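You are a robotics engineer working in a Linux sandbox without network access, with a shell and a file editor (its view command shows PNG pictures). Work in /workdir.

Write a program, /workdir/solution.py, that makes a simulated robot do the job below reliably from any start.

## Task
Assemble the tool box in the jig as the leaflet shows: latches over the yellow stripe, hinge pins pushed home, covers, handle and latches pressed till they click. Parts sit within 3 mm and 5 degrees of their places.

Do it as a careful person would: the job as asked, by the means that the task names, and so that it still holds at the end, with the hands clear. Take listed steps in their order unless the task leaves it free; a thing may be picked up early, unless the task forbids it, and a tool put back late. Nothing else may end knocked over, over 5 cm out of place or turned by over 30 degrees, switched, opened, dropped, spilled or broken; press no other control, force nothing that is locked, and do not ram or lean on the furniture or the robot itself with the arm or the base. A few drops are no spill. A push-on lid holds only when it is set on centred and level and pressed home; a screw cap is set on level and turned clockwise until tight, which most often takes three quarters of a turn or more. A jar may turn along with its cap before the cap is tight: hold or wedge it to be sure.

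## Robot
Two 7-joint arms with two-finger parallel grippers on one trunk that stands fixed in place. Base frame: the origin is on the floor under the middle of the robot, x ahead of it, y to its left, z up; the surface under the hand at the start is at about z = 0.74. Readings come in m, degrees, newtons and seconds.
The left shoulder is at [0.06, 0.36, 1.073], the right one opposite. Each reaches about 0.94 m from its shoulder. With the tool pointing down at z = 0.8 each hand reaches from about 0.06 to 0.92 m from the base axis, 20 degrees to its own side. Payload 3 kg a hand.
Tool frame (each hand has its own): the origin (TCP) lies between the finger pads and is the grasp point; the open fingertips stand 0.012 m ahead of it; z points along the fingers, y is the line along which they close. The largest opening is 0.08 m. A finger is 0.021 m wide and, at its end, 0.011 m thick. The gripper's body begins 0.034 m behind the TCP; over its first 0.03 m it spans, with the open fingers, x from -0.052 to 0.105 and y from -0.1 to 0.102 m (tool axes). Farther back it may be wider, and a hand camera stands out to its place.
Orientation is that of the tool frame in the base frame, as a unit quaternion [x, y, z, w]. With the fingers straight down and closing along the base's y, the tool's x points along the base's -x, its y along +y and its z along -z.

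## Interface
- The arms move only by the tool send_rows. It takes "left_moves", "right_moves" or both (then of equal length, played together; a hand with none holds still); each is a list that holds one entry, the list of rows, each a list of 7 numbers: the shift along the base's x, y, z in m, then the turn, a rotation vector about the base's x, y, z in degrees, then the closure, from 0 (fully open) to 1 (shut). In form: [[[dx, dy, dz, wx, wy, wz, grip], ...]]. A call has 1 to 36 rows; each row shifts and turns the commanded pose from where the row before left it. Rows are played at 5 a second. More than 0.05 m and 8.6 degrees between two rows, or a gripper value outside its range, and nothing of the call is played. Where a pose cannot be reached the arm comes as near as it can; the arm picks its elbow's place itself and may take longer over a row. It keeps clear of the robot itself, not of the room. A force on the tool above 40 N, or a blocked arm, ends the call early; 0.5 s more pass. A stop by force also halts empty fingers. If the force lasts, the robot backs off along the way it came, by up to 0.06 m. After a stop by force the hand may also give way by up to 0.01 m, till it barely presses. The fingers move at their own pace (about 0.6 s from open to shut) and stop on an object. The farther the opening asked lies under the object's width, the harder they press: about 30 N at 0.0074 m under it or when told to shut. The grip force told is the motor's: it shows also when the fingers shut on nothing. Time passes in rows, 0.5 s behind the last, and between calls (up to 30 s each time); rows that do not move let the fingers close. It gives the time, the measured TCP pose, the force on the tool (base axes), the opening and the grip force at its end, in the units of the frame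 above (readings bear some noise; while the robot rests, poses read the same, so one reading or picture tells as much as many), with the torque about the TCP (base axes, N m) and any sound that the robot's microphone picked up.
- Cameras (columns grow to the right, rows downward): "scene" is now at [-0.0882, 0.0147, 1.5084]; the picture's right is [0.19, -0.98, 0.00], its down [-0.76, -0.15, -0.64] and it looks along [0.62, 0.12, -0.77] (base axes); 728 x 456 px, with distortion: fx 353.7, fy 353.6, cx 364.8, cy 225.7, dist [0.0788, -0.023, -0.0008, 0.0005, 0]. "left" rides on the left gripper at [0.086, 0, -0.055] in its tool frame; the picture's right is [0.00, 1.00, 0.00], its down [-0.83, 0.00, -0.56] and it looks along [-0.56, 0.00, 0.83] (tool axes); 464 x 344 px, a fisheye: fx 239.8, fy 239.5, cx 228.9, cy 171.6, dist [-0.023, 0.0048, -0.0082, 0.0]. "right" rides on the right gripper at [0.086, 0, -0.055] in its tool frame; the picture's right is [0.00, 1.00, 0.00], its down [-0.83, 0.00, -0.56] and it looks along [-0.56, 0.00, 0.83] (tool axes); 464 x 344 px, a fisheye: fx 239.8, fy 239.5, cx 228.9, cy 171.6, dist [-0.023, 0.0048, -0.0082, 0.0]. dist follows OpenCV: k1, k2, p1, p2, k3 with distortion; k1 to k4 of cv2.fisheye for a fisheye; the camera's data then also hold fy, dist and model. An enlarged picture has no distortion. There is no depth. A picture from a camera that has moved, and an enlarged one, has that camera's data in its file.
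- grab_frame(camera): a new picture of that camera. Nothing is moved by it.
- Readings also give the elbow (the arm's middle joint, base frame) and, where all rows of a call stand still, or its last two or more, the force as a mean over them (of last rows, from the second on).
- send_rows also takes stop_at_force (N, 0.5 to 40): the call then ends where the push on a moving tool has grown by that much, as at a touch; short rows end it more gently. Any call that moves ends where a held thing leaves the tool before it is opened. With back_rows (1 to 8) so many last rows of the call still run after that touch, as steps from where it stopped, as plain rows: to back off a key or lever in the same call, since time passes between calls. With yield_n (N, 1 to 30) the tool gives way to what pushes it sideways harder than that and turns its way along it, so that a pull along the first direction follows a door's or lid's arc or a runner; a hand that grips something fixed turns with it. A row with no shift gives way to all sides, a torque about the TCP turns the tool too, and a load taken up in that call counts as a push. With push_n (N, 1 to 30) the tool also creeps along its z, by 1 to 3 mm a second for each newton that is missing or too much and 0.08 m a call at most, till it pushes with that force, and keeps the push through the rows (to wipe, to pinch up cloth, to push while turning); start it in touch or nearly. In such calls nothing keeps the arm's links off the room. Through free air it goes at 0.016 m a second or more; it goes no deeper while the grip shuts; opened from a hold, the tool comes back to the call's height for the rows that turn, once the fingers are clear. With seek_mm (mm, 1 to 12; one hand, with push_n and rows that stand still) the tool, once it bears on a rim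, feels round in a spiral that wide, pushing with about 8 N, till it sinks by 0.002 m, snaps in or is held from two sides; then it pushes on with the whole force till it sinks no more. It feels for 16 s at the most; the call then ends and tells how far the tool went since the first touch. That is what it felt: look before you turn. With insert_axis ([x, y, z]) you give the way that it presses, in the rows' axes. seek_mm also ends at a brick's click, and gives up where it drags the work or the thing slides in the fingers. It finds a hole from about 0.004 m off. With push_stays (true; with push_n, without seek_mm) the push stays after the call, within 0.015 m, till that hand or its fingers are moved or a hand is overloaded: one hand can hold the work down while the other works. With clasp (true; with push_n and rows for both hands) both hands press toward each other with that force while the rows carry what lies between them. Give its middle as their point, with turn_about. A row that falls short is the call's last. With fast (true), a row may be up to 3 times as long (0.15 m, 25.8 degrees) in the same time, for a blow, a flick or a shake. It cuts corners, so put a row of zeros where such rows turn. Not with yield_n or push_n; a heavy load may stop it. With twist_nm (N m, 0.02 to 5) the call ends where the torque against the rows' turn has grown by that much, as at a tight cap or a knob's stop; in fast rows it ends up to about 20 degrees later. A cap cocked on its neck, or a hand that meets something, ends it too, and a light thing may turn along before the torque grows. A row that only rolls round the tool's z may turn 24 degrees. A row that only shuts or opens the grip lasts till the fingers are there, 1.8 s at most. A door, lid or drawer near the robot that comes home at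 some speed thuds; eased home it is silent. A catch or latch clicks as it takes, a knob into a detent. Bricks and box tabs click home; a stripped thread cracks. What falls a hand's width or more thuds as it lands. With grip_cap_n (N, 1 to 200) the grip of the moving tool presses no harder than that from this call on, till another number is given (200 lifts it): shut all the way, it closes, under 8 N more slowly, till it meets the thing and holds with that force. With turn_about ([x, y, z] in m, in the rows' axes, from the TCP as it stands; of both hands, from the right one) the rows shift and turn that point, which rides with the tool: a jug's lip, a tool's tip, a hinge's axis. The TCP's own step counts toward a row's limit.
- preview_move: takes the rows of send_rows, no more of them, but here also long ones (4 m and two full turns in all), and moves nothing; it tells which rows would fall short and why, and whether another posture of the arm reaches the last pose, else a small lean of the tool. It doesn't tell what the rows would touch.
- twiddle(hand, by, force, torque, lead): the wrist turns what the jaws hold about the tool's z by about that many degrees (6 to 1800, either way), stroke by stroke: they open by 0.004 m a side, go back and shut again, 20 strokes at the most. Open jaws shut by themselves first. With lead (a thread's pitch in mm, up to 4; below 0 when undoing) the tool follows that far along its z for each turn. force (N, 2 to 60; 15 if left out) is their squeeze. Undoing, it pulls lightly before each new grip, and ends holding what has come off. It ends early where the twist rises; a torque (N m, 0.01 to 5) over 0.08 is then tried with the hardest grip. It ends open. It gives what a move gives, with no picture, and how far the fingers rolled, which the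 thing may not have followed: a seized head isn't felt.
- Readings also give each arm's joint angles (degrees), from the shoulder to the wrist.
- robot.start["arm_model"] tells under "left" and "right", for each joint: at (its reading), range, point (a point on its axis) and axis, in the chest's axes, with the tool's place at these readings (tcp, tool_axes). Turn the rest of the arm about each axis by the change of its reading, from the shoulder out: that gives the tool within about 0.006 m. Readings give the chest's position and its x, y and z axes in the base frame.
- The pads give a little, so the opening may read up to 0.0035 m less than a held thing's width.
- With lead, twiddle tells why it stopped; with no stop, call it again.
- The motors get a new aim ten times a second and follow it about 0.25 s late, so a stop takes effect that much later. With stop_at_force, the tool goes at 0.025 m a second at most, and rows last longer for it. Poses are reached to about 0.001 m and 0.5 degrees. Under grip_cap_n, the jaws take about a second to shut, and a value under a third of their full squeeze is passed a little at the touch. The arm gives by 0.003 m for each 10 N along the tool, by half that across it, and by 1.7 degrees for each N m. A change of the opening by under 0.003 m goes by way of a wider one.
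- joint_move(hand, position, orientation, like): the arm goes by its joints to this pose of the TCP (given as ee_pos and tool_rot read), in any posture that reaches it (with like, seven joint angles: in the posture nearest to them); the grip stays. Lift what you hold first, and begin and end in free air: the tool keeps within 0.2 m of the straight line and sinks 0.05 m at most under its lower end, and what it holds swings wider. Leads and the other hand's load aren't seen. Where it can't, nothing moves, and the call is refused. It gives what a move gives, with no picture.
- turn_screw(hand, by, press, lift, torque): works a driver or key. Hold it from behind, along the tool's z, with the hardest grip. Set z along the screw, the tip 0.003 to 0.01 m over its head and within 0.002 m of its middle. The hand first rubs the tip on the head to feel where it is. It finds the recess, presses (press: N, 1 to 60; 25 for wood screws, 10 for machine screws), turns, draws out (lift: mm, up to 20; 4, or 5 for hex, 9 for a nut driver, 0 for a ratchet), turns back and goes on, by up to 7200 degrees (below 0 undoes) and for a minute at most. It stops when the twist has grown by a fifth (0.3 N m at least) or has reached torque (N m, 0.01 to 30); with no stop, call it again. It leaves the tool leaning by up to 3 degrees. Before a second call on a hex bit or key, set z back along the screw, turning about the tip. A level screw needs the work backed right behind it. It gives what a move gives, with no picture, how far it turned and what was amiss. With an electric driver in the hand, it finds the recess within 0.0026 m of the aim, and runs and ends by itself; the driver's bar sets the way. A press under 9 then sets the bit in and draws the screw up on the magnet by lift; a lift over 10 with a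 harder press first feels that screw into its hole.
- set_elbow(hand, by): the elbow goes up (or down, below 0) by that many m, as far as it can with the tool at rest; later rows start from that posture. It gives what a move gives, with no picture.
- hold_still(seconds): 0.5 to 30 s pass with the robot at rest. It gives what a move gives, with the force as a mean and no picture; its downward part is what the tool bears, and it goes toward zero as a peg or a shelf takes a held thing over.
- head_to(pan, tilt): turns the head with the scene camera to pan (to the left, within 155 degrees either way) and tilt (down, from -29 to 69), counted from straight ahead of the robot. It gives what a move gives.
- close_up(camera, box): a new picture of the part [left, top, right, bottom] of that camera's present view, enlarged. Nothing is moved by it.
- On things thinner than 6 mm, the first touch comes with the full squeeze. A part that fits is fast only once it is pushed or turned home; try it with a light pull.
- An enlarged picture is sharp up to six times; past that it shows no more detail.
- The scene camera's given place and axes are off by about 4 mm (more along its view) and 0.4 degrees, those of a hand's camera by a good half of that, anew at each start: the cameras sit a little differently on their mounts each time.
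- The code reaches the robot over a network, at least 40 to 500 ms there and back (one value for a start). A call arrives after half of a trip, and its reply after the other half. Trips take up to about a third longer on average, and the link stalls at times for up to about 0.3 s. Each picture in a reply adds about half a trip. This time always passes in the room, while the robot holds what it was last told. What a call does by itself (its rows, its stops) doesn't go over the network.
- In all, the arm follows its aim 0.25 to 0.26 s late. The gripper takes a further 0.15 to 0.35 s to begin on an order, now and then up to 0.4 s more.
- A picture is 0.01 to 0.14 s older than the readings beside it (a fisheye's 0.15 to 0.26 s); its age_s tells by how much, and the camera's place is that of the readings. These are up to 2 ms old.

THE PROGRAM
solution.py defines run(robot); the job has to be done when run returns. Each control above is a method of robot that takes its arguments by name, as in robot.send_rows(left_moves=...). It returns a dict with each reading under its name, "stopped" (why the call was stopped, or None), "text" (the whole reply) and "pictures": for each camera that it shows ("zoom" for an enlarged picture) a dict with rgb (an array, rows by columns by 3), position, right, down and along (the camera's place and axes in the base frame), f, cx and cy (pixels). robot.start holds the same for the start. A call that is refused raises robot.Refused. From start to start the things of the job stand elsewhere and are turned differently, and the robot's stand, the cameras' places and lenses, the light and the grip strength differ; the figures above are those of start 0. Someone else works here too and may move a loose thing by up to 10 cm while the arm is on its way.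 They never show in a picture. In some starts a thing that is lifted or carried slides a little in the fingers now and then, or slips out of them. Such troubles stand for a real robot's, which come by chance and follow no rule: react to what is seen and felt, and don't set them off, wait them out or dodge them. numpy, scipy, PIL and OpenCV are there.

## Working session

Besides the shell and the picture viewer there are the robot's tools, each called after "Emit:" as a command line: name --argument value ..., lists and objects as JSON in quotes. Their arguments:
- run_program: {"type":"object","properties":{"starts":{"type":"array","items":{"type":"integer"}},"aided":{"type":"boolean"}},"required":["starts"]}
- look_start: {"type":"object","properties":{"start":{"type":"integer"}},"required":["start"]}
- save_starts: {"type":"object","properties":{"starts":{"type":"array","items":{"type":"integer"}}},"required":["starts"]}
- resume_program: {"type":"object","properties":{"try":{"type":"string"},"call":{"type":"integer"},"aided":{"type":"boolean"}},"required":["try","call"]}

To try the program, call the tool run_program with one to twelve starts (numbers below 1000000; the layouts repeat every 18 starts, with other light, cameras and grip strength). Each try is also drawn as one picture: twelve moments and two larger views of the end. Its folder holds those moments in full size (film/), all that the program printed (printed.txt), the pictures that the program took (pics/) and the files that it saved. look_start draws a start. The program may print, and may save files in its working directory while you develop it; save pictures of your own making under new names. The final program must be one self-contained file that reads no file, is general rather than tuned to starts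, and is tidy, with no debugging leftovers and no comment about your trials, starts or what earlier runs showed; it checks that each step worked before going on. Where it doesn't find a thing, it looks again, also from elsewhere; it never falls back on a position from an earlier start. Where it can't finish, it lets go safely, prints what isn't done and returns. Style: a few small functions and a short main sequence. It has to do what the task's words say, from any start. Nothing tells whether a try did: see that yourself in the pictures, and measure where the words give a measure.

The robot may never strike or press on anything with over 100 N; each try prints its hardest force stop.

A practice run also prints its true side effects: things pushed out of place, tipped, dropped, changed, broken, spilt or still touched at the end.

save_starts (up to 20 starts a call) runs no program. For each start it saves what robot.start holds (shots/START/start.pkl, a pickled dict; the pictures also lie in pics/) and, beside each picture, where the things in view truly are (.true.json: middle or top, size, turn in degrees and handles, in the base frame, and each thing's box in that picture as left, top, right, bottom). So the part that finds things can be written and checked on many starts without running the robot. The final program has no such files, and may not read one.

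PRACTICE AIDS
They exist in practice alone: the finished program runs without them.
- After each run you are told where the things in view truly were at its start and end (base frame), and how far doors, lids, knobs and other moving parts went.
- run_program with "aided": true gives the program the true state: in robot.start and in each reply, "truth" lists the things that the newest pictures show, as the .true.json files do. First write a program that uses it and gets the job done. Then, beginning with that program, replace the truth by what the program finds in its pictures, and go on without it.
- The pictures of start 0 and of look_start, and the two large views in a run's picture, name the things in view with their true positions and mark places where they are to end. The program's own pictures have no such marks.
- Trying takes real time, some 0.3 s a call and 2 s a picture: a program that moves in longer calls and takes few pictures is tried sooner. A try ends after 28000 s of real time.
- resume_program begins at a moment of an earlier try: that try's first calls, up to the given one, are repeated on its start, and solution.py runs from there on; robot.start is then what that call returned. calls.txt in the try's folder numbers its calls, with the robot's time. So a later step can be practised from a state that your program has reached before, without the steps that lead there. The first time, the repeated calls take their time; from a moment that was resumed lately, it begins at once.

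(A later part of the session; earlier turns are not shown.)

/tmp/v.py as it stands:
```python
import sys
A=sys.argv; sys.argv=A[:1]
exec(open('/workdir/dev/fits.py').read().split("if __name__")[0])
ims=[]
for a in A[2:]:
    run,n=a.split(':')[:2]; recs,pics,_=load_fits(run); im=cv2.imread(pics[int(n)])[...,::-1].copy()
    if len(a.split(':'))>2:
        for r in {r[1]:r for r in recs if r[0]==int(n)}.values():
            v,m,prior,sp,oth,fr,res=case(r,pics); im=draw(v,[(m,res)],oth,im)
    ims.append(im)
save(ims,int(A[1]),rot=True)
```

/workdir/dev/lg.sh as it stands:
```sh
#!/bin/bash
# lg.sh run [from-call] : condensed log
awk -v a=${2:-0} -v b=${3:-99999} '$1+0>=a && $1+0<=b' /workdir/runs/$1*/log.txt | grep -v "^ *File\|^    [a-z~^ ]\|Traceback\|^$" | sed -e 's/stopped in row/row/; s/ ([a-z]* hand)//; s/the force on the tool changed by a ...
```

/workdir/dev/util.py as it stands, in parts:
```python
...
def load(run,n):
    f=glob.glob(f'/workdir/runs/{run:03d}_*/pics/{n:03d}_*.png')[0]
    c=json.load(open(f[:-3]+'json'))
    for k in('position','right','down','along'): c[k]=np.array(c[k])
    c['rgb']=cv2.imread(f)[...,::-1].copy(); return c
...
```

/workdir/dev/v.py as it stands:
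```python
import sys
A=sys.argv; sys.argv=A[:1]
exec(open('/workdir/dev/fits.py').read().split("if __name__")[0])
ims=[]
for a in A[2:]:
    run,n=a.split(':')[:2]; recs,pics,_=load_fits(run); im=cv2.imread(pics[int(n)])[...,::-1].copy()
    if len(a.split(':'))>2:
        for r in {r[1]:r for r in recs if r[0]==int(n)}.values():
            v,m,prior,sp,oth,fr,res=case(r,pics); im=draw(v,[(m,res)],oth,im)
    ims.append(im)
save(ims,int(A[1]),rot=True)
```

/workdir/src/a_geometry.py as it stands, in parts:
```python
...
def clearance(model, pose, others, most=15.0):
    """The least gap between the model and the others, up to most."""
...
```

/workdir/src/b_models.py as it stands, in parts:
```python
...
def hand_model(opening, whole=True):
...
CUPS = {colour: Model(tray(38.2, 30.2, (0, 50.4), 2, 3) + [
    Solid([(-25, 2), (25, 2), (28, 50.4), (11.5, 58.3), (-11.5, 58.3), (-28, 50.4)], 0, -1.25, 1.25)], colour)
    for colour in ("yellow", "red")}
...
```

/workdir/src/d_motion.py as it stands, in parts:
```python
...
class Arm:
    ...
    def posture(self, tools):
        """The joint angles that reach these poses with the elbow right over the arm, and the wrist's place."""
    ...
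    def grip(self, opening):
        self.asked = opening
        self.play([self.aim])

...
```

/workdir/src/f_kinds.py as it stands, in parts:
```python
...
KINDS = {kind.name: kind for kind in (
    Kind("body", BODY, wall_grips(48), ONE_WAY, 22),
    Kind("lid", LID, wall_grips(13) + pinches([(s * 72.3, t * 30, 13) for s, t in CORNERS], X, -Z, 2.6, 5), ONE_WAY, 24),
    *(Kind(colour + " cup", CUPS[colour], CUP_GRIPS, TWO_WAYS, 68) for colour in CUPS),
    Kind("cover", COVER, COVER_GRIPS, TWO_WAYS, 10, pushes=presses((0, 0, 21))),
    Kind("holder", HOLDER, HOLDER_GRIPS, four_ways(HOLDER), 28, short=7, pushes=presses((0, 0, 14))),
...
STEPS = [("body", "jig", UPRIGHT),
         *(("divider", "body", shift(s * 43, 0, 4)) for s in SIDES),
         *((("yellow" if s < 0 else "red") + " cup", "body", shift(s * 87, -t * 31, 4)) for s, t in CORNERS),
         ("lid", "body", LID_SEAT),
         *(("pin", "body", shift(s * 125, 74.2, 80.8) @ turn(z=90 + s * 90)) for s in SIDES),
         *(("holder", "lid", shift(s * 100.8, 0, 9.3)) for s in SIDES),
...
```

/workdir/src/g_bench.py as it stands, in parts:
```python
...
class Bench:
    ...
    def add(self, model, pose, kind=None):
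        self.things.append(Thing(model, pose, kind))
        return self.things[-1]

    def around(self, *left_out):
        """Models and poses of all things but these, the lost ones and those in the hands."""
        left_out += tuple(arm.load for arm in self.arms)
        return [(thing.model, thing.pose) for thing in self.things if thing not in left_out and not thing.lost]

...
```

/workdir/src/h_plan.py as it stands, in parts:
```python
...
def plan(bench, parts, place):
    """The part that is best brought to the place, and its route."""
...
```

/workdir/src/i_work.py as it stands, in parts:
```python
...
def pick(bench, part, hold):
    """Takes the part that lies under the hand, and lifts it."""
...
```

View /workdir/runs/019_start0/film.png

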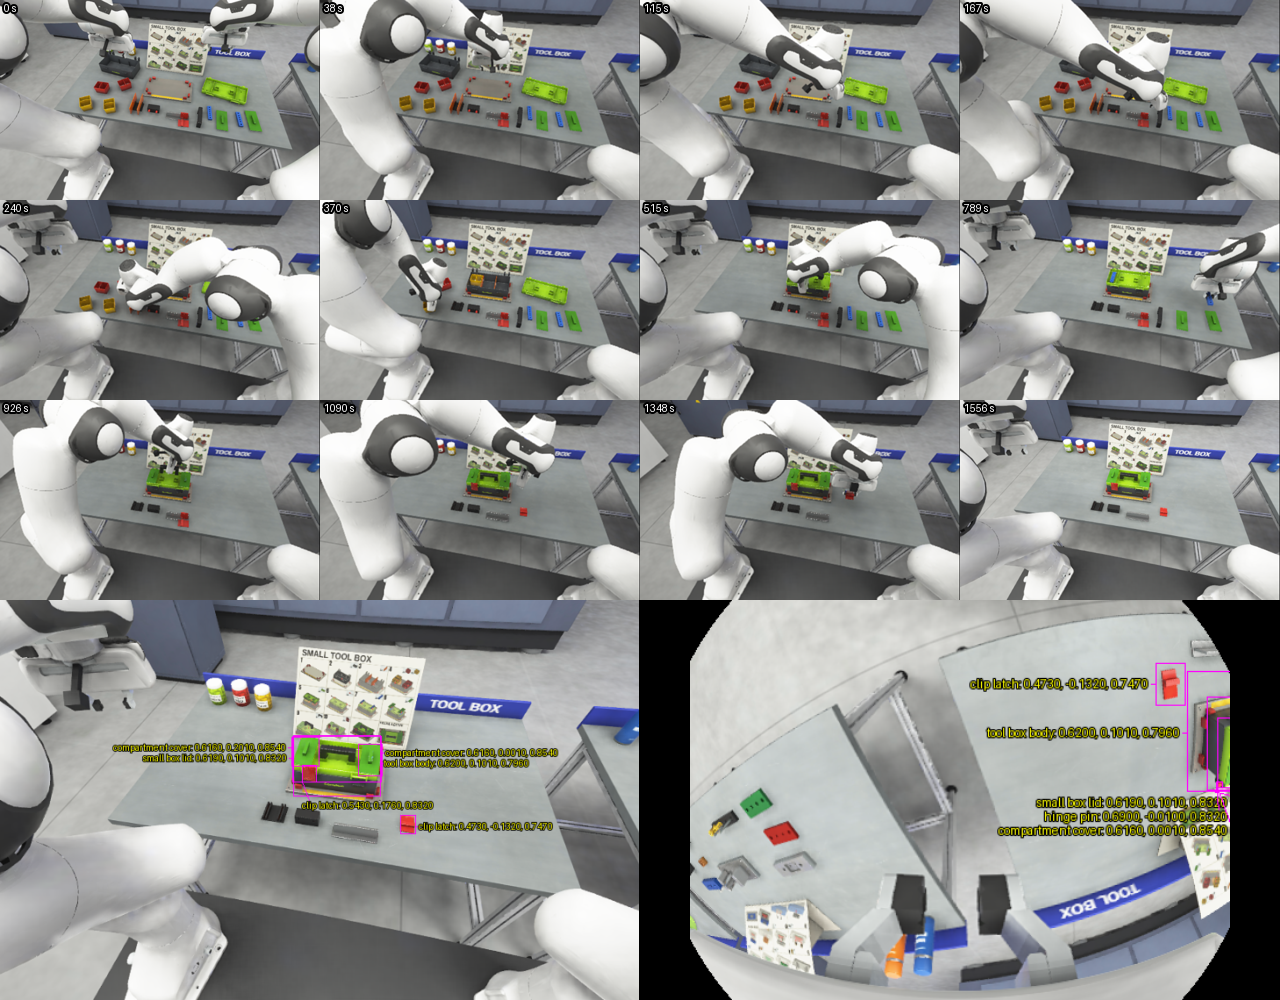

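```bash
cd /workdir && awk '$1>=548 && $1<=558' runs/019_start0/all.txt; cat > dev/st.py <<'E'
exec(open('/workdir/dev/lib.py').read())
import re
def states(run):
    out=[]; f=open(_g.glob(f'/workdir/runs/{run}*/states.pkl')[0],'rb')
    while True:
        try: out.append(pickle.load(f))
        except EOFError: return out
class R:
    def __init__(s,start): s.start=start
def bench_from(state):
    start = dict(state['start']); start['pictures'] = {k: {**v, 'rgb': np.zeros(v['rgb'], 'u1')} for k, v in start['pictures'].items()}
    b=Bench(R(start))
    for nm, p, k, loose in state['things']: b.add(CUPS[nm] if nm in CUPS else globals()[nm], p, KINDS.get(k)).loose = loose
    b.named = {k: b.things[i] for k, i in state['named'].items()}; b.head_fix, b.extent = state['fix'], state['extent']
    for a, (m, z, asked, aim) in zip(b.arms, state['arms']): a.mount, a.zoom, a.asked, a.aim = m, z, asked, aim
    for t, l in zip(b.things, state.get('lost', [])): t.lost = l
    return b
def at_call(run,n):
    return bench_from([s for t,s in states(run) if s['calls']<=n][-1])
NM={id(v): k for k, v in list(globals().items()) if isinstance(v, Model)}; NM.update({id(v): k for k, v in CUPS.items()})
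E
cat > /tmp/a.py <<'E'
exec(open('/workdir/dev/st.py').read())
b=at_call('019_start0',600)
K=KINDS['latch']; part=[p for p in b.loose()][0]
r,_=plan(b,[part],b.named['lid'].pose@STEPS[-1][2])
t=r.meeting@r.pick.grip.tool; print(t, r.pick.arm.posture(t)); 
t2=r.meeting@r.put.grip.tool; print(t2, r.put.arm.posture(t2))
for m,p in b.around(part): print(NM[id(m)], clearance(hand_model(40),t,[(m,p)],80),clearance(hand_model(40),t2,[(m,p)],80))
E
python /tmp/a.py
```

```text
548 1033.1 l 4  [ 443.  -124.   807.1] [-0.3, -0.4, 0.2] 52.3 [  47   38    3  101    3   51 -161] 
549 1036.2 l 11 6 [ 443.7 -123.1  754.7] [-0.1, -0.2, 1.0] 52.3 [  47   44    3   99    2   46 -161] 
550 1038.3 l 1  [ 443.7 -123.2  754.9] [-0.1, -0.3, -0.4] 39.3 [  47   44    3   99    2   46 -161] 
551 1039.7 l 3  [ 443.7 -123.   764.5] [-0.7, 0.4, 0.0] 39.3 [  47   43    3  100    2   47 -161] 
552 1041.7 l 4  [ 442.8 -123.1  910.9] [0.6, 0.7, -0.4] 39.3 [  46   28    4  101    2   61 -160] 
553 1044.1 l 0  [370.7  -0.6 966. ] [0.2, -0.2, -0.2] 39.3 [  35   12   -1  121   38   81 -109] 
554 1046.3 l 0  [439.6  59.6 997.5] [0.4, 0.7, 0.2] 39.3 [ 15  18  -1 126  70  99 -62] 
555 1047.9 l 4  [440.8  59.5 931.6] [-3.6, -5.9, 2.3] 39.3 [ 14  26  -1 123  69  97 -68] STOP
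556 1049.4 r 3  [ 380.6 -540.4 1150.4] [0.0, 0.0, 0.4] 20.0 [-29 -34   0 140   0  74  -9] 
557 1053.2 l 2  [439.2  60.6 999.9] [-0.1, -0.7, -0.6] 39.3 [ 13  17   0 126  69  99 -61] 
558 1055.2 l 0  [390.3  -4.5 966.7] [0.2, -0.8, 0.5] 39.3 [ 29  13   4 121  40  79 -96] 
[[ -0.81   0.12  -0.57 440.11]
 [  0.58   0.01  -0.82  60.  ]
 [ -0.09  -0.99  -0.07 920.  ]
 [  0.     0.     0.     1.  ]] (array([ 13.71,  28.11,  -0.  , 123.59,  69.27,  96.11, -68.9 ]), array([ 462.8 , -112.9 ,  -59.17]))
[[  0.38  -0.73  -0.57 454.06]
 [ -0.29  -0.68   0.67  24.76]
 [ -0.88  -0.09  -0.47 926.32]
 [  0.     0.     0.     1.  ]] (array([  27.56,   23.25,    0.  ,  117.76,   62.44,   75.84, -146.64]), array([448.85, 234.25,  11.24]))
JIG 52.56561473683788 80.0
PLATE 66.98609773396497 80.0
STRIPE 66.78609773396497 80.0
LEAFLET 80.0 80.0
BODY 8.802336345898127 37.22471046297541
LID -0.8278387016119808 12.413952361261579
yellow 19.497987688271714 80
yellow 45.63340642151283 80
red 45.945551890451426 50.80311780410709
red 79.41620998646654 62.4575110871758
COVER 20.018315977089493 80.0
COVER 53.883784685880855 10.285289934247057
HOLDER 36.056315172629496 80
HOLDER 65.89658678877353 25.8357030736138
DIVIDER 16.232834626375933 80.0
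DIVIDER 39.810473526724266 64.74254661535755
HANDLE 27.64676946907432 57.80616144199075
RACK 62.53274071524352 80
PIN_BLOCK 38.34091946275424 80
PIN 80 80.0
PIN 78.75672486260045 80
RAIL 47.40663627557314 76.25655693904227
LATCH 1.0723510924021689 80.0
```

```bash
cd /workdir && W=230 bash dev/lg.sh 019_start3 60 260 | head -90
```

```text
 60 129.7 fit RAIL pic 52 d [-0.6 -1.4 0.2 0 -0 0] q 0.75 0.89 mid [504.9 -85.4 762.7] yaw -90.0
 60 129.7 study [586.9 -51.7 753.9] 61.609425015970956 208.30471250798547
 72 151.3 examined latch [64, 68, 72] [586.9 -51.7 753.9] (array([577.7, -50.2, 746.8]), [-0.0, 1.0, 0.0], -123) real 0
 72 151.3 search LATCH@[573 -133 747] 
 72 151.3 study [579.2 -122.3 760] 148.30471250798547 300
 84 170.8 fit RAIL pic 76 d [-0.5 0.2 0.1 0 -0 0.1] q 0.78 0.94 mid [505.1 -84.9 762.7] yaw -89.9
 84 170.8 study [579 -131.1 758] 61.609425015970956 208.30471250798547
 96 194.4 examined latch [88, 92, 96] [579 -131.1 758] (array([573.2, -133.4, 746.8]), [0.0, 1.0, -0.0], 89) real 0
 96 194.4 === assemble body [0 0 0] real 278
 96 194.4 set_aside HOLDER@[599 57 747]
100 207.9 fit PIN pic 100 d [1.6 2.3 -0 -0 0 1.7] q 0.27 0.00 mid [528 40 765.8] yaw 1.7
100 207.9 fit LATCH pic 100 d [-0 -0 0 0 0 -0] q 0.00 0.00 mid [577.7 -50.2 746.8] yaw -122.7
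100 207.9 fit HOLDER pic 100 d [-7.8 0.6 0 -0 -0 -3.2] q 0.23 0.00 mid [591.3 57.8 747] yaw -5.8
100 207.9 TROUBLE the holder is not where it was
109 218.7 search HOLDER@[599 57 747] 
109 218.7 study [572.9 75 760] 153.90606617576384 300
121 241.7 fit RAIL pic 113 d [1.2 -0.5 0.1 0 0 -0.5] q 0.73 0.73 mid [504.6 -86.1 762.8] yaw -90.4
121 241.7 study [576.4 89.4 750.7] 72.81213235152768 213.90606617576384
133 264.9 examined holder [125, 129, 133] [576.4 89.4 750.7] (array([571.4, 68.9, 747]), [-0.0, 0.0, -1.0], 174) real 10
133 264.9 === assemble body [0 0 0] real 369
133 264.9 set_aside HOLDER@[571 69 747]
137 285.7 fit DIVIDER pic 137 d [-1.1 -0 -0 -0.1 0 0.1] q 0.87 0.67 mid [537.9 142.8 772] yaw -90.0
137 285.7 fit PIN pic 137 d [-1.4 0.1 0 -0 -0 0.2] q 0.69 0.50 mid [525.1 81.8 765.8] yaw 0.2
137 285.7 fit PIN pic 137 d [-3.9 -0.4 0 -0 -0 -0.3] q 0.45 0.50 mid [522.6 37.3 765.8] yaw -0.3
137 285.7 fit LATCH pic 137 d [-0 -0 0 0 0 -0] q 0.00 0.00 mid [577.7 -50.2 746.8] yaw -122.7
137 285.7 fit HOLDER pic 137 d [-0.2 0.2 -0.2 0 -0 0] q 0.95 0.00 mid [571.2 69.2 746.8] yaw 174.0
137 285.7 pick HOLDER@[571 69 747] Hold(left c10.3 w22 at [575 103 755] spin -95 lean [0 -0] post [26 36 0 119 0 24 -69])
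139 295.0 ! left row 11: TOUCH [] at [574.8 103.2 765.5] F [-0.3, -0.2, 0.9] w 30.6
139 295.0 TROUBLE the fingers met something beside the holder
151 308.5 search HOLDER@[571 69 747] 
151 308.5 study [572.9 75 760] 153.90606617576384 300
163 331.8 fit RAIL pic 155 d [0.2 -0.4 0.1 0 0 -0.1] q 0.75 0.75 mid [504.2 -86.2 762.8] yaw -90.5
163 331.8 study [574.8 83.6 751] 72.81213235152768 213.90606617576384
175 353.3 examined holder [167, 171, 175] [574.8 83.6 751] (array([571.1, 69 , 747]), [0.0, 0.0, -1.0], 174) real 0
175 353.3 === assemble body [0 0 0] real 466
175 353.3 set_aside HOLDER@[571 69 747]
179 364.1 fit DIVIDER pic 179 d [0.2 0.2 -0 -0 0 -0.1] q 0.86 0.67 mid [538.1 142.9 771.9] yaw -90.0
179 364.1 fit PIN pic 179 d [-0.2 0.2 -0 -0 0 0.4] q 0.56 0.42 mid [525 81.9 765.8] yaw 0.6
179 364.1 fit PIN pic 179 d [0 0 -0 0 0 0.2] q 0.50 0.45 mid [522.6 37.3 765.8] yaw -0.2
179 364.1 fit LATCH pic 179 d [-0 -0 0 0 0 -0] q 0.00 0.00 mid [577.7 -50.2 746.8] yaw -122.7
179 364.1 fit HOLDER pic 179 d [-0.1 0.2 -0.2 0 -0 -0.1] q 0.94 0.00 mid [571.1 69.2 746.8] yaw 173.9
179 364.1 pick HOLDER@[571 69 747] Hold(left c10.1 w22 at [575 103 755] spin -96 lean [0 -0] post [26 36 0 119 0 24 -69])
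181 373.4 ! left row 11: TOUCH [] at [575.2 103.5 765.7] F [-0.9, 0.3, 0.7] w 34.5
181 373.4 TROUBLE the fingers met something beside the holder
190 382.6 search HOLDER@[571 69 747] 
190 382.6 study [572.8 75 760] 153.90606617576384 300
202 405.5 fit RAIL pic 194 d [-0.6 0.2 0 0 0 0.1] q 0.69 0.72 mid [504.4 -85.6 762.9] yaw -90.4
202 405.5 study [575.9 88.1 750.3] 72.81213235152768 213.90606617576384
214 428.6 examined holder [206, 210, 214] [575.9 88.1 750.3] (array([571.3, 68.8, 747]), [-0.0, 0.0, -1.0], 174) real 0
214 428.6 === assemble body [0 0 0] real 557
214 428.6 set_aside HOLDER@[571 69 747]
214 428.6 TROUBLE the holder cannot be moved
226 444.9 === assemble body [0 0 0] real 582
226 444.9 set_aside HOLDER@[571 69 747]
226 444.9 TROUBLE the holder cannot be moved
232 453.7 === assemble body [0 0 0] real 599
232 453.7 set_aside HOLDER@[571 69 747]
232 453.7 TROUBLE the holder cannot be moved
240 470.6 END real 613
```

```bash
cd /workdir && W=230 bash dev/lg.sh 019_start9 215 300 | head -60
```

```text
219 371.2 fit LID pic 219 d [0.3 0.1 0.3 -0 0.2 0.1] q 0.73 0.53 mid [716.7 99.4 864] yaw -90.4
219 371.2 fit BODY pic 219 d [0.2 -0 -0 0 0 -0.1] q 0.76 0.33 mid [718.8 99.6 797] yaw -90.3
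221 376.2 ! right row 8: TOUCH [] at [652.2 98.1 849.8] F [0.0, 1.1, 2.9] w 2.8
223 378.3 fit LID pic 223 d [0 0 -0.1 0.1 -1.1 -0.1] q 0.77 0.51 mid [715.6 98.9 859.1] yaw -90.1
223 378.3 fit BODY pic 223 d [-0 0.8 -0 -0 0 0.2] q 0.77 0.20 mid [719.6 99.7 797] yaw -90.0
228 385.8 let go [0.2 0.4 64.1 -0 -0.2 -0.1] F [-2.3 -1.4 4.7]
232 390.1 fit LID pic 232 d [0 -0.1 0.2 -0.5 -0.2 0.1] q 0.90 0.65 mid [717.7 99.6 832.8] yaw -90.1
232 390.1 === assemble pin [-125 74.2 80.8] real 595
240 407.2 fit HOLDER pic 240 d [0.2 -1.2 0 -0 0 -0.5] q 0.93 0.50 mid [514.7 102 747] yaw 89.0
240 407.2 fit PIN pic 240 d [0.4 -0.2 0 0 0 0.4] q 0.71 0.55 mid [526.2 182.1 765.8] yaw 0.3
240 407.2 fit PIN pic 240 d [-0.3 -0.5 0 -0 0 0.4] q 0.87 0.50 mid [525.5 137.8 765.8] yaw 0.3
240 407.2 pick PIN@[525 138 766] Hold(left c2.5 w11 at [497 136 769] spin -1 lean [20 -12] post [29 27 0 132 -52 29 75])
242 414.4 ! left row 6: TOUCH [] at [497.1 130.4 786.2] F [-0.6, -0.1, -0.3] w 19.9
242 414.4 TROUBLE the fingers met something beside the pin
251 421.8 search PIN@[525 138 766] 
251 421.8 study [519.9 142.8 760] 143.2876822659183 300
263 437.4 fit RAIL pic 255 d [14.2 -18.2 -0 0 -0 -0.1] q 0.30 0.18 mid [541.7 53.1 762.5] yaw -90.1
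263 437.4 study [505.3 138.7 769.7] 51.57536453183663 203.2876822659183
279 461.0 examined pin [271, 275, 279] [505.3 138.7 769.7] (array([525.1, 138.3, 766]), [-0.03, -1.0, -0.01], 1) real 38
279 461.0 === assemble pin [-125 74.2 80.8] real 728
281 494.6 unlike right [9 -2 0 118 0 64 -34] [18 -2 -9 118 0 64 -34]
287 504.8 fit HOLDER pic 287 d [-0.2 0.2 -0 -0 0 -0.1] q 0.93 0.50 mid [514.5 102.2 747] yaw 89.0
287 504.8 fit PIN pic 287 d [-0.4 -0.1 -0 0 -0 0.1] q 0.65 0.55 mid [525.8 182 765.8] yaw 0.4
287 504.8 fit PIN pic 287 d [-0.9 -0.6 0 0 0 -0.1] q 0.87 0.64 mid [524.2 137.7 766] yaw 0.8
287 504.8 pick PIN@[524 138 766] Hold(left c2.0 w11 at [496 136 770] spin -1 lean [19 -10] post [29 27 0 132 -48 30 72])
289 511.9 ! left row 7: TOUCH [] at [495.8 130.6 785.9] F [-0.8, 0.4, 0.2] w 20.4
289 511.9 TROUBLE the fingers met something beside the pin
298 520.8 search PIN@[524 138 766] 
298 520.8 study [519.9 142.8 760] 143.2876822659183 300
```

```bash
cd /workdir && python dev/v.py 3 019_start3:137:d 019_start3:179 019_start3:129 019_start9:240:d 019_start9:287 019_start9:275 && awk '$1>=136 && $1<=141' runs/019_start3/all.txt;  awk '$1>=238 && $1<=244' runs/019_start9/all.txt; W=200 bash dev/lg.sh 019_start9 300 500 | grep -v "fit\|study\|search"
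```

```text
136 285.7 l 3  [575.6 102.7 824. ] [0.2, 0.4, -0.5] 30.6 [ 26  27   0 121   0  31 -69] 
138 291.7 l 4  [574.8 103.  807. ] [0.5, -0.5, -0.4] 30.6 [ 26  29   0 121   0  29 -69] 
139 295.0 l 11 6 [574.8 103.2 765.5] [-0.3, -0.2, 0.9] 30.6 [ 27  35   0 119   0  25 -70] STOP
140 296.6 l 3  [574.3 102.8 785.3] [0.0, 0.4, 0.1] 30.6 [ 27  32   0 120   0  27 -69] 
141 298.1 l 2  [574.7 103.1 860.9] [0.3, -1.0, -0.9] 30.6 [ 26  22   0 122   0  35 -69] 
238 405.8 l 0  [497.3 116.9 889.7] [-0.8, 0.2, -0.2] 19.9 [ 29  10   4 134 -37  41  61] 
239 407.2 l 4  [496.4 117.3 822.6] [-0.3, -0.4, -1.4] 19.9 [ 34  19  -1 133 -42  34  68] 
241 412.5 l 4  [496.8 122.6 805.6] [0.4, 0.3, 0.4] 19.9 [ 34  22  -2 133 -44  32  70] 
242 414.4 l 8 6 [497.1 130.4 786.2] [-0.6, -0.1, -0.3] 19.9 [ 34  24  -4 133 -46  29  71] STOP
243 415.6 l 3  [498.1 124.  805.4] [-0.2, 0.3, -0.2] 19.9 [ 34  22  -2 133 -44  32  69] 
244 416.6 l 2  [498.7 123.9 888.5] [0.5, 0.4, -0.2] 19.9 [ 33  10   0 135 -36  40  61] 
326 560.9 examined pin [318, 322, 326] [503.9 138.3 768.2] (array([525.3, 137.9, 766.3]), [-0.03, -0.57, -0.82], 0) real 38
326 560.9 === assemble pin [-125 74.2 80.8] real 869
334 602.9 pick PIN@[524 137 766] Hold(left c1.8 w11 at [496 135 771] spin -1 lean [25 -10] post [31 28 0 130 -47 36 72])
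336 609.3 ! left row 4: TOUCH [] at [496 124.1 795.5] F [0.5, 0.3, 1.2] w 20.0
336 609.3 TROUBLE the fingers met something beside the pin
373 655.9 examined pin [365, 369, 373] [504.9 138.3 769.4] (array([525 , 137.8, 766.5]), [-0.03, -0.68, -0.74], 0) real 43
373 655.9 === assemble pin [-125 74.2 80.8] real 1012
381 698.0 pick PIN@[524 137 766] Hold(left c1.7 w11 at [496 136 771] spin -1 lean [22 -10] post [30 27 0 131 -48 33 72])
383 704.5 ! left row 5: TOUCH [] at [496.7 128.1 791.4] F [0.7, 0.6, 0.8] w 19.9
383 704.5 TROUBLE the fingers met something beside the pin
420 751.3 examined pin [412, 416, 420] [504.9 138.3 769.4] (array([486.6, 139.8, 761.2]), [-0.22, -0.77, -0.6], 175) real 38
420 751.3 === assemble pin [-125 74.2 80.8] real 1150
428 792.9 pick PIN@[525 181 766] Hold(left c2.8 w11 at [497 180 769] spin -2 lean [20 -12] post [24 25 0 136 -58 27 76])
430 799.0 ! left row 6: TOUCH [] at [497.3 173.6 786.3] F [0.4, -0.1, -0.2] w 23.4
430 799.0 TROUBLE the fingers met something beside the pin
467 846.3 examined pin [459, 463, 467] [505.4 182.3 766.4] (array([486 , 183.6, 762.2]), [-0.21, -0.83, -0.52], 175) real 37
467 846.3 === assemble pin [-125 74.2 80.8] real 1283
467 846.3 in_the_way 
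467 846.3 TROUBLE the pin cannot be gripped
471 881.8 unlike right [8 -2 0 114 0 67 -32] [17 -2 -9 114 0 67 -32]
473 885.2 END real 1316
```

View /workdir/pics/m.png

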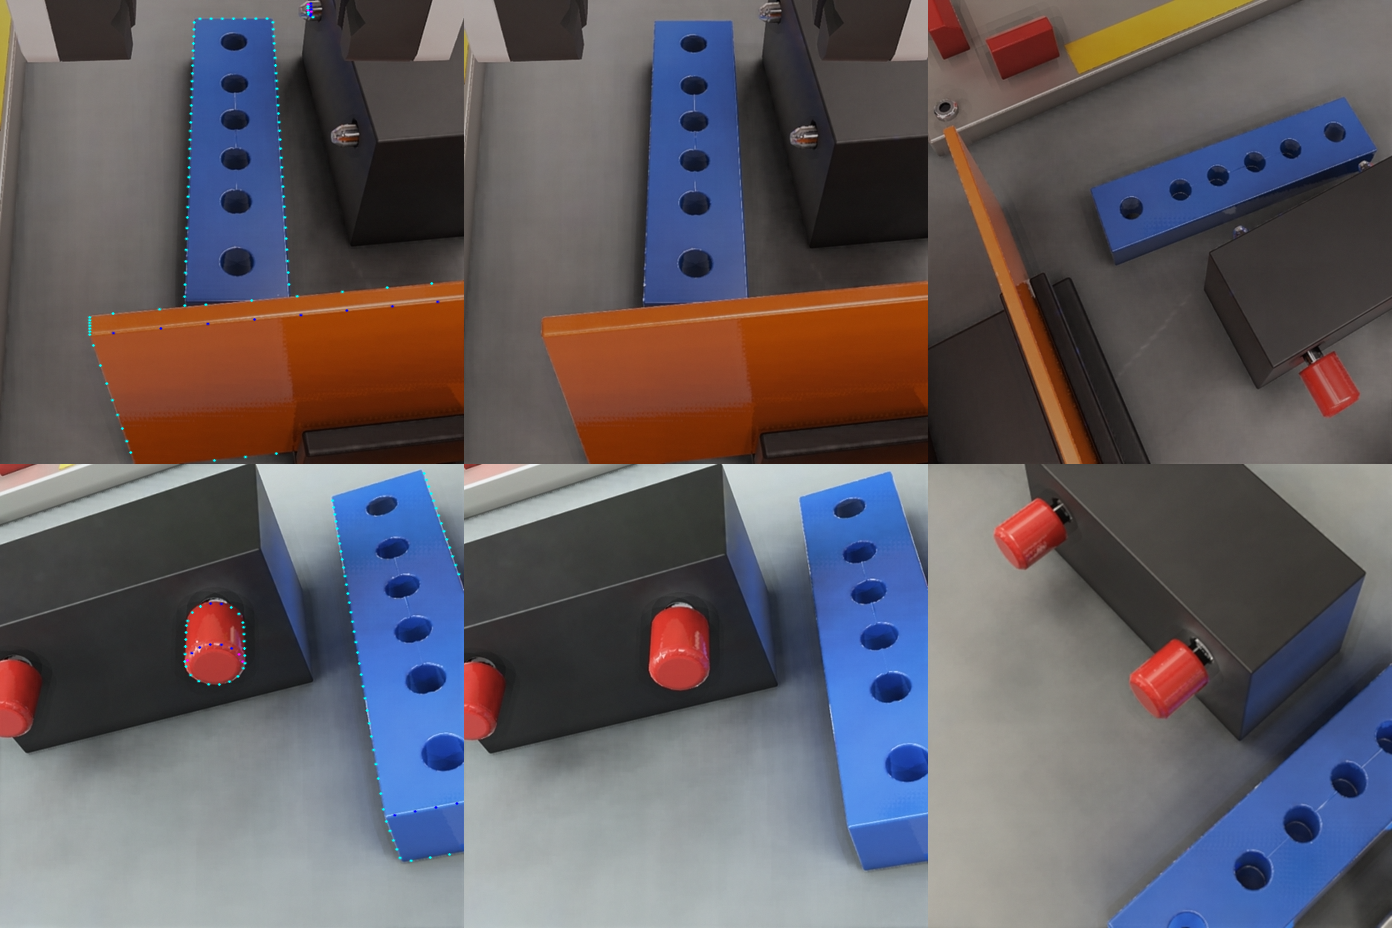

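```bash
cd /workdir && W=210 bash dev/lg.sh 019_start6 | grep -n "assemble div" ; W=210 bash dev/lg.sh 019_start6 150 215 | head -40;  W=210 bash dev/lg.sh 019_start0 368 378;  W=210 bash dev/lg.sh 019_start0 405 425 | grep -v "study"; W=210 bash dev/lg.sh 019_start6 | grep -B6 TROUBLE | tail -8
```

```text
34:107 221.4 === assemble divider [-43 0 4] real 375
44:131 265.4 === assemble divider [43 0 4] real 426
93:225 398.2 === assemble divider [43 0 4] real 668
151 294.7 ! right row 5: TOUCH [] at [669.2 -92.8 872.9] F [-1.2, -0.4, 2.0] w 2.2
153 296.4 fit DIVIDER pic 153 d [3.2 -0 0.7 -0.1 -0.1 0.1] q 0.74 0.45 mid [661 -94.1 860.4] yaw -90.3
153 296.4 fit BODY pic 153 d [-0.2 0.5 0 0 -0 0.1] q 0.55 0.49 mid [669.3 -49.9 796.5] yaw -90.1
155 299.9 ! right row 4: TOUCH [] at [671.7 -93.2 873.4] F [0.0, 0.2, 1.7] w 2.2
157 301.5 fit DIVIDER pic 157 d [2.3 -0 0.5 -0 0.6 -0] q 0.71 0.64 mid [661.9 -93 859.6] yaw -89.8
157 301.5 fit BODY pic 157 d [0 0.3 0 0 -0 0.1] q 0.64 0.56 mid [669.3 -50.1 796.5] yaw -90.0
159 305.3 ! right row 5: TOUCH [] at [674.4 -90.9 872.8] F [-1.2, -0.6, 2.7] w 2.2
161 307.0 fit DIVIDER pic 161 d [1.6 -0 0.4 0 0.9 -0] q 0.73 0.64 mid [662.8 -94 858.5] yaw -90.0
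161 307.0 fit BODY pic 161 d [0 0.7 -0.1 -0 -0 -0.1] q 0.55 0.56 mid [669.8 -50.1 796.4] yaw -90.2
164 311.9 ! right row 5: TOUCH [] at [677.7 -92.9 872.1] F [-0.7, -0.2, 2.6] w 2.2
166 313.6 fit DIVIDER pic 166 d [1.6 -0 0.3 -0.1 1.3 0.1] q 0.68 0.64 mid [662.9 -92.6 859.6] yaw -90.2
166 313.6 fit BODY pic 166 d [-0.1 0.1 -0.1 -0 0 -0] q 0.69 0.50 mid [669.4 -50 796.4] yaw -90.1
168 317.0 ! right row 5: TOUCH [] at [677 -92.1 871.3] F [0.4, 0.5, 0.8] w 2.2
170 318.8 fit DIVIDER pic 170 d [2.3 -0 0.4 -0 -0.3 0] q 0.73 0.00 mid [663.4 -92.6 861.2] yaw -90.2
170 318.8 fit BODY pic 170 d [-0.1 0.3 0 0 0 -0] q 0.65 0.49 mid [669.6 -49.9 796.5] yaw -90.1
172 322.4 ! right row 5: TOUCH [] at [680.2 -94.6 871.7] F [-0.4, -0.4, 1.0] w 2.2
174 324.1 fit DIVIDER pic 174 d [0.9 -0.1 0.2 -0.1 -0.3 0.1] q 0.69 0.00 mid [664.5 -92.9 859.5] yaw -90.3
174 324.1 fit BODY pic 174 d [0 0.1 -0.1 -0 0 -0] q 0.60 0.44 mid [669.5 -50.1 796.4] yaw -90.1
176 328.1 ! right row 5: TOUCH [] at [681.5 -89.5 871.8] F [-1.0, -0.6, 2.3] w 2.2
178 329.8 fit DIVIDER pic 178 d [0.1 0.2 0.1 0.2 -0.2 -0.3] q 0.74 0.00 mid [664.9 -93.5 859.4] yaw -90.1
178 329.8 fit BODY pic 178 d [-0 0.6 -0.1 -0 0 -0] q 0.68 0.54 mid [670.1 -50 796.3] yaw -90.2
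180 333.5 ! right row 5: TOUCH [] at [683.9 -93 872.3] F [-0.5, 0.0, 2.7] w 2.2
182 335.3 fit DIVIDER pic 182 d [0.4 0 0.1 0 -0 -0] q 0.74 0.00 mid [665.6 -93.3 859.2] yaw -90.1
182 335.3 fit BODY pic 182 d [-0.5 0.3 -0.1 -0 0 -0] q 0.78 0.48 mid [670 -49.5 796.3] yaw -90.2
184 338.7 ! right row 4: TOUCH [] at [680 -92.4 872] F [0.4, 0.3, 1.3] w 2.2
185 339.9 TROUBLE the divider does not go in
186 341.2 set_down Hold(right c0.4 w3 at [647 -321 800] spin 90 lean [-20 -0] post [7 33 0 114 -32 39 -56])
190 349.4 fit DIVIDER pic 190 d [-0 -0.1 0.5 -0.1 -0.3 0.1] q 0.51 0.00 mid [646.9 -325.9 804.6] yaw 0.1
190 349.4 fit DIVIDER pic 190 d [1.1 -0.1 4 -0.2 -0.5 0.2] q 0.49 0.00 mid [646.9 -327.8 801.4] yaw 0.1
190 349.4 fit DIVIDER pic 190 d [1 -0.1 5.2 -0 -7.7 0.2] q 0.49 0.00 mid [646.9 -331.3 803.2] yaw 0.0
190 349.4 fit DIVIDER pic 190 d [-0.6 -0.1 -1 -0.3 1.6 0.2] q 0.49 0.00 mid [646.8 -318.9 802] yaw 0.1
190 349.4 fit DIVIDER pic 190 d [0.8 -0.1 2 -0.1 -11.5 -0.1] q 0.36 0.00 mid [647 -334 811.1] yaw 0.4
190 349.4 fit DIVIDER pic 190 d [1.8 0 -1.3 0.3 3.2 -0.1] q 0.44 0.00 mid [647 -314.1 800.6] yaw 0.6
191 352.9 let go [281.4 -17.5 -4.6 -6.2 -6.3 90] F [-0.6 0.7 -0.7]
201 361.9 search DIVIDER@[647 -327 776] 
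201 361.9 study [661.9 -335.8 760] 163.70437657040998 300
213 380.9 fit RAIL pic 205 d [-2.1 0.7 0 0 0 0.1] q 0.50 0.00 mid [454.7 -133.5 762.5] yaw -90.5
213 380.9 study [648.4 -305.7 773.5] 92.40875314081993 223.70437657040998
374 708.5 fit COVER pic 374 d [0 -0.4 0 -0 0 0.6] q 0.88 0.53 mid [460.4 -396 750.5] yaw 94.6
374 708.5 fit HOLDER pic 374 d [-0.2 0.5 -0 -0 0 0.2] q 0.95 0.64 mid [454.4 -324.2 747] yaw 94.7
374 708.5 pick HOLDER@[454 -324 747] Hold(right c1.9 w22 at [457 -324 759] spin 4 lean [-1 12] post [5 21 0 146 0 24 0])
376 714.5 ! right row 10: TOUCH [] at [456.6 -323.6 767.9] F [0.0, -0.3, 1.0] w 34.2
376 714.5 TROUBLE the fingers met something beside the holder
409 760.8 examined holder [401, 405, 409] [517.3 -332.3 755] (array([505.4, -333.6, 747]), [-0.0, 0.0, -1.0], 93) real 12
409 760.8 === assemble holder [100.8 0 9.3] real 1000
413 778.2 fit COVER pic 413 d [0.1 0.5 0 -0 -0 -0.7] q 0.83 0.73 mid [460.4 -395.6 750.5] yaw 93.9
413 778.2 fit HOLDER pic 413 d [-0.2 0.2 -0 -0 0 0] q 0.95 0.64 mid [505.2 -333.4 747] yaw 93.2
413 778.2 pick HOLDER@[505 -333 747] Hold(right c2.3 w22 at [508 -333 759] spin 3 lean [-1 12] post [3 25 0 136 0 29 0])
416 785.6 closed 20.9 of 22 F [-0.7 0.3 0.2]
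417 787.1 insert Hold(right c4.5 w22 at [618 -0 852] spin 0 lean [-0 12] post [31 40 0 89 7 59 27]) LID@[617 101 832] [101 0 9 0 0 0]
422 794.2 fit HOLDER pic 422 d [-0.5 -0.1 -0.2 -0.5 0.7 0.6] q 0.93 0.64 mid [615.2 -0.2 868.6] yaw -90.4
422 794.2 fit LID pic 422 d [-0.3 0.1 0 0 -0 -0.1] q 0.80 0.43 mid [617.3 100.9 832.4] yaw -90.0
424 799.4 let go [100.2 0.8 81 -0.1 0.1 0] F [0.4 0.9 -0.2]
--
334 617.3 fit red pic 334 d [-0.1 0.4 0.3 -0.4 0 -0] q 0.90 0.91 mid [635.1 -137.2 785.7] yaw -90.5
334 617.3 === assemble lid [0 0 64.3] real 912
334 617.3 set_aside HANDLE@[780 -255 764]
342 634.2 fit HANDLE pic 342 d [0.9 -0.1 0.1 -0 -0.1 -0.9] q 0.58 0.39 mid [780.8 -255.5 764.6] yaw 35.2
342 634.2 pick HANDLE@[781 -255 765] Hold(right c7.2 w21 at [777 -258 793] spin 35 lean [14 -20] post [9 46 0 97 36 17 -59])
344 640.4 ! right row 3: TOUCH [] at [777.1 -258.7 797.4] F [-0.4, -1.5, 0.9] w 33.1
344 640.4 TROUBLE the fingers met something beside the handle
```

```bash
cd /workdir && W=210 bash dev/lg.sh 019_start6 107 150; python dev/v.py 4 019_start6:111:d 019_start6:139:d 019_start6:149:d 019_start6:182:d 019_start6:342:d 019_start6:190:d 019_start6:221 019_start6:225 2>&1 | tail -1
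```

```text
107 221.4 fit BODY pic 107 d [0.1 -0.1 -0.2 -0.7 0.3 -0.1] q 0.79 0.61 mid [669.1 -50.5 797.1] yaw -90.1
107 221.4 === assemble divider [-43 0 4] real 375
109 226.7 unlike left [1 -3 0 119 0 64 -29] [9 -3 -8 118 0 64 -29]
116 239.4 fit DIVIDER pic 116 d [-0.9 -0.5 -0.1 0 0 0.3] q 0.89 0.58 mid [488.4 136.7 771.9] yaw -90.0
116 239.4 pick DIVIDER@[488 137 772] Hold(right c0.1 w3 at [488 137 795] spin 0 lean [0 0] post [49 40 0 101 0 37 49])
119 245.9 closed 1.9 of 3 F [-0.6 0.6 0.1]
120 247.2 insert Hold(right c0.0 w3 at [665 -7 807] spin 0 lean [0 -0] post [30 46 0 89 0 44 30]) BODY@[669 -50 796] [-43 0 4 0 0 0]
125 254.3 fit DIVIDER pic 125 d [0.1 -0.4 -0.7 0 -0.1 0] q 0.81 0.64 mid [664.2 -7.8 860] yaw -89.9
125 254.3 fit BODY pic 125 d [0.2 -0.3 0 -0 0 -0.3] q 0.77 0.51 mid [668.6 -50.4 796.5] yaw -90.4
127 260.8 let go [-43.4 0.4 4.7 0.1 0.1 0] F [-2 -1.4 5.6]
131 265.4 fit DIVIDER pic 131 d [0 -0.7 -0.3 -0.3 -0 0] q 0.80 0.00 mid [664.7 -6.8 784.4] yaw -90.0
131 265.4 === assemble divider [43 0 4] real 426
135 270.9 fit DIVIDER pic 135 d [0.1 -0.5 0 0 0 -0.4] q 0.66 0.00 mid [473.5 92.7 772] yaw -90.0
135 270.9 pick DIVIDER@[473 93 772] Hold(right c0.2 w3 at [476 93 797] spin 0 lean [0 12] post [45 38 0 104 12 46 36])
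138 276.5 closed 2.0 of 3 F [0 0.2 -0.5]
139 277.8 insert Hold(right c0.2 w3 at [667 -93 809] spin 0 lean [0 12] post [22 45 0 88 5 57 19]) BODY@[669 -50 796] [43 0 4 0 0 0]
144 284.9 fit DIVIDER pic 144 d [1 -0.3 0.2 -0 2 -0.1] q 0.73 0.64 mid [663.8 -93.1 861.1] yaw -90.0
144 284.9 fit BODY pic 144 d [0.1 0 0.1 0 -0 0.1] q 0.71 0.54 mid [668.9 -50.4 796.5] yaw -90.1
147 289.5 ! right row 5: TOUCH [] at [668 -92 873.1] F [-0.1, 0.3, 0.1] w 2.2
149 291.2 fit DIVIDER pic 149 d [0.8 -0 0.2 -0 0.3 0] q 0.76 0.55 mid [662.8 -92.5 860.3] yaw -90.3
149 291.2 fit BODY pic 149 d [-0.4 -0 0 0 -0 -0] q 0.57 0.43 mid [668.8 -49.9 796.5] yaw -90.1
KeyError: 111
```

```bash
cd /workdir && python dev/v.py 4 019_start6:116:d 019_start6:135:d 019_start6:144:d 019_start6:182:d 019_start6:342:d 019_start6:190:d 019_start6:125:d 019_start6:131:d 2>&1 | tail -1
```

```text
(no output)
```

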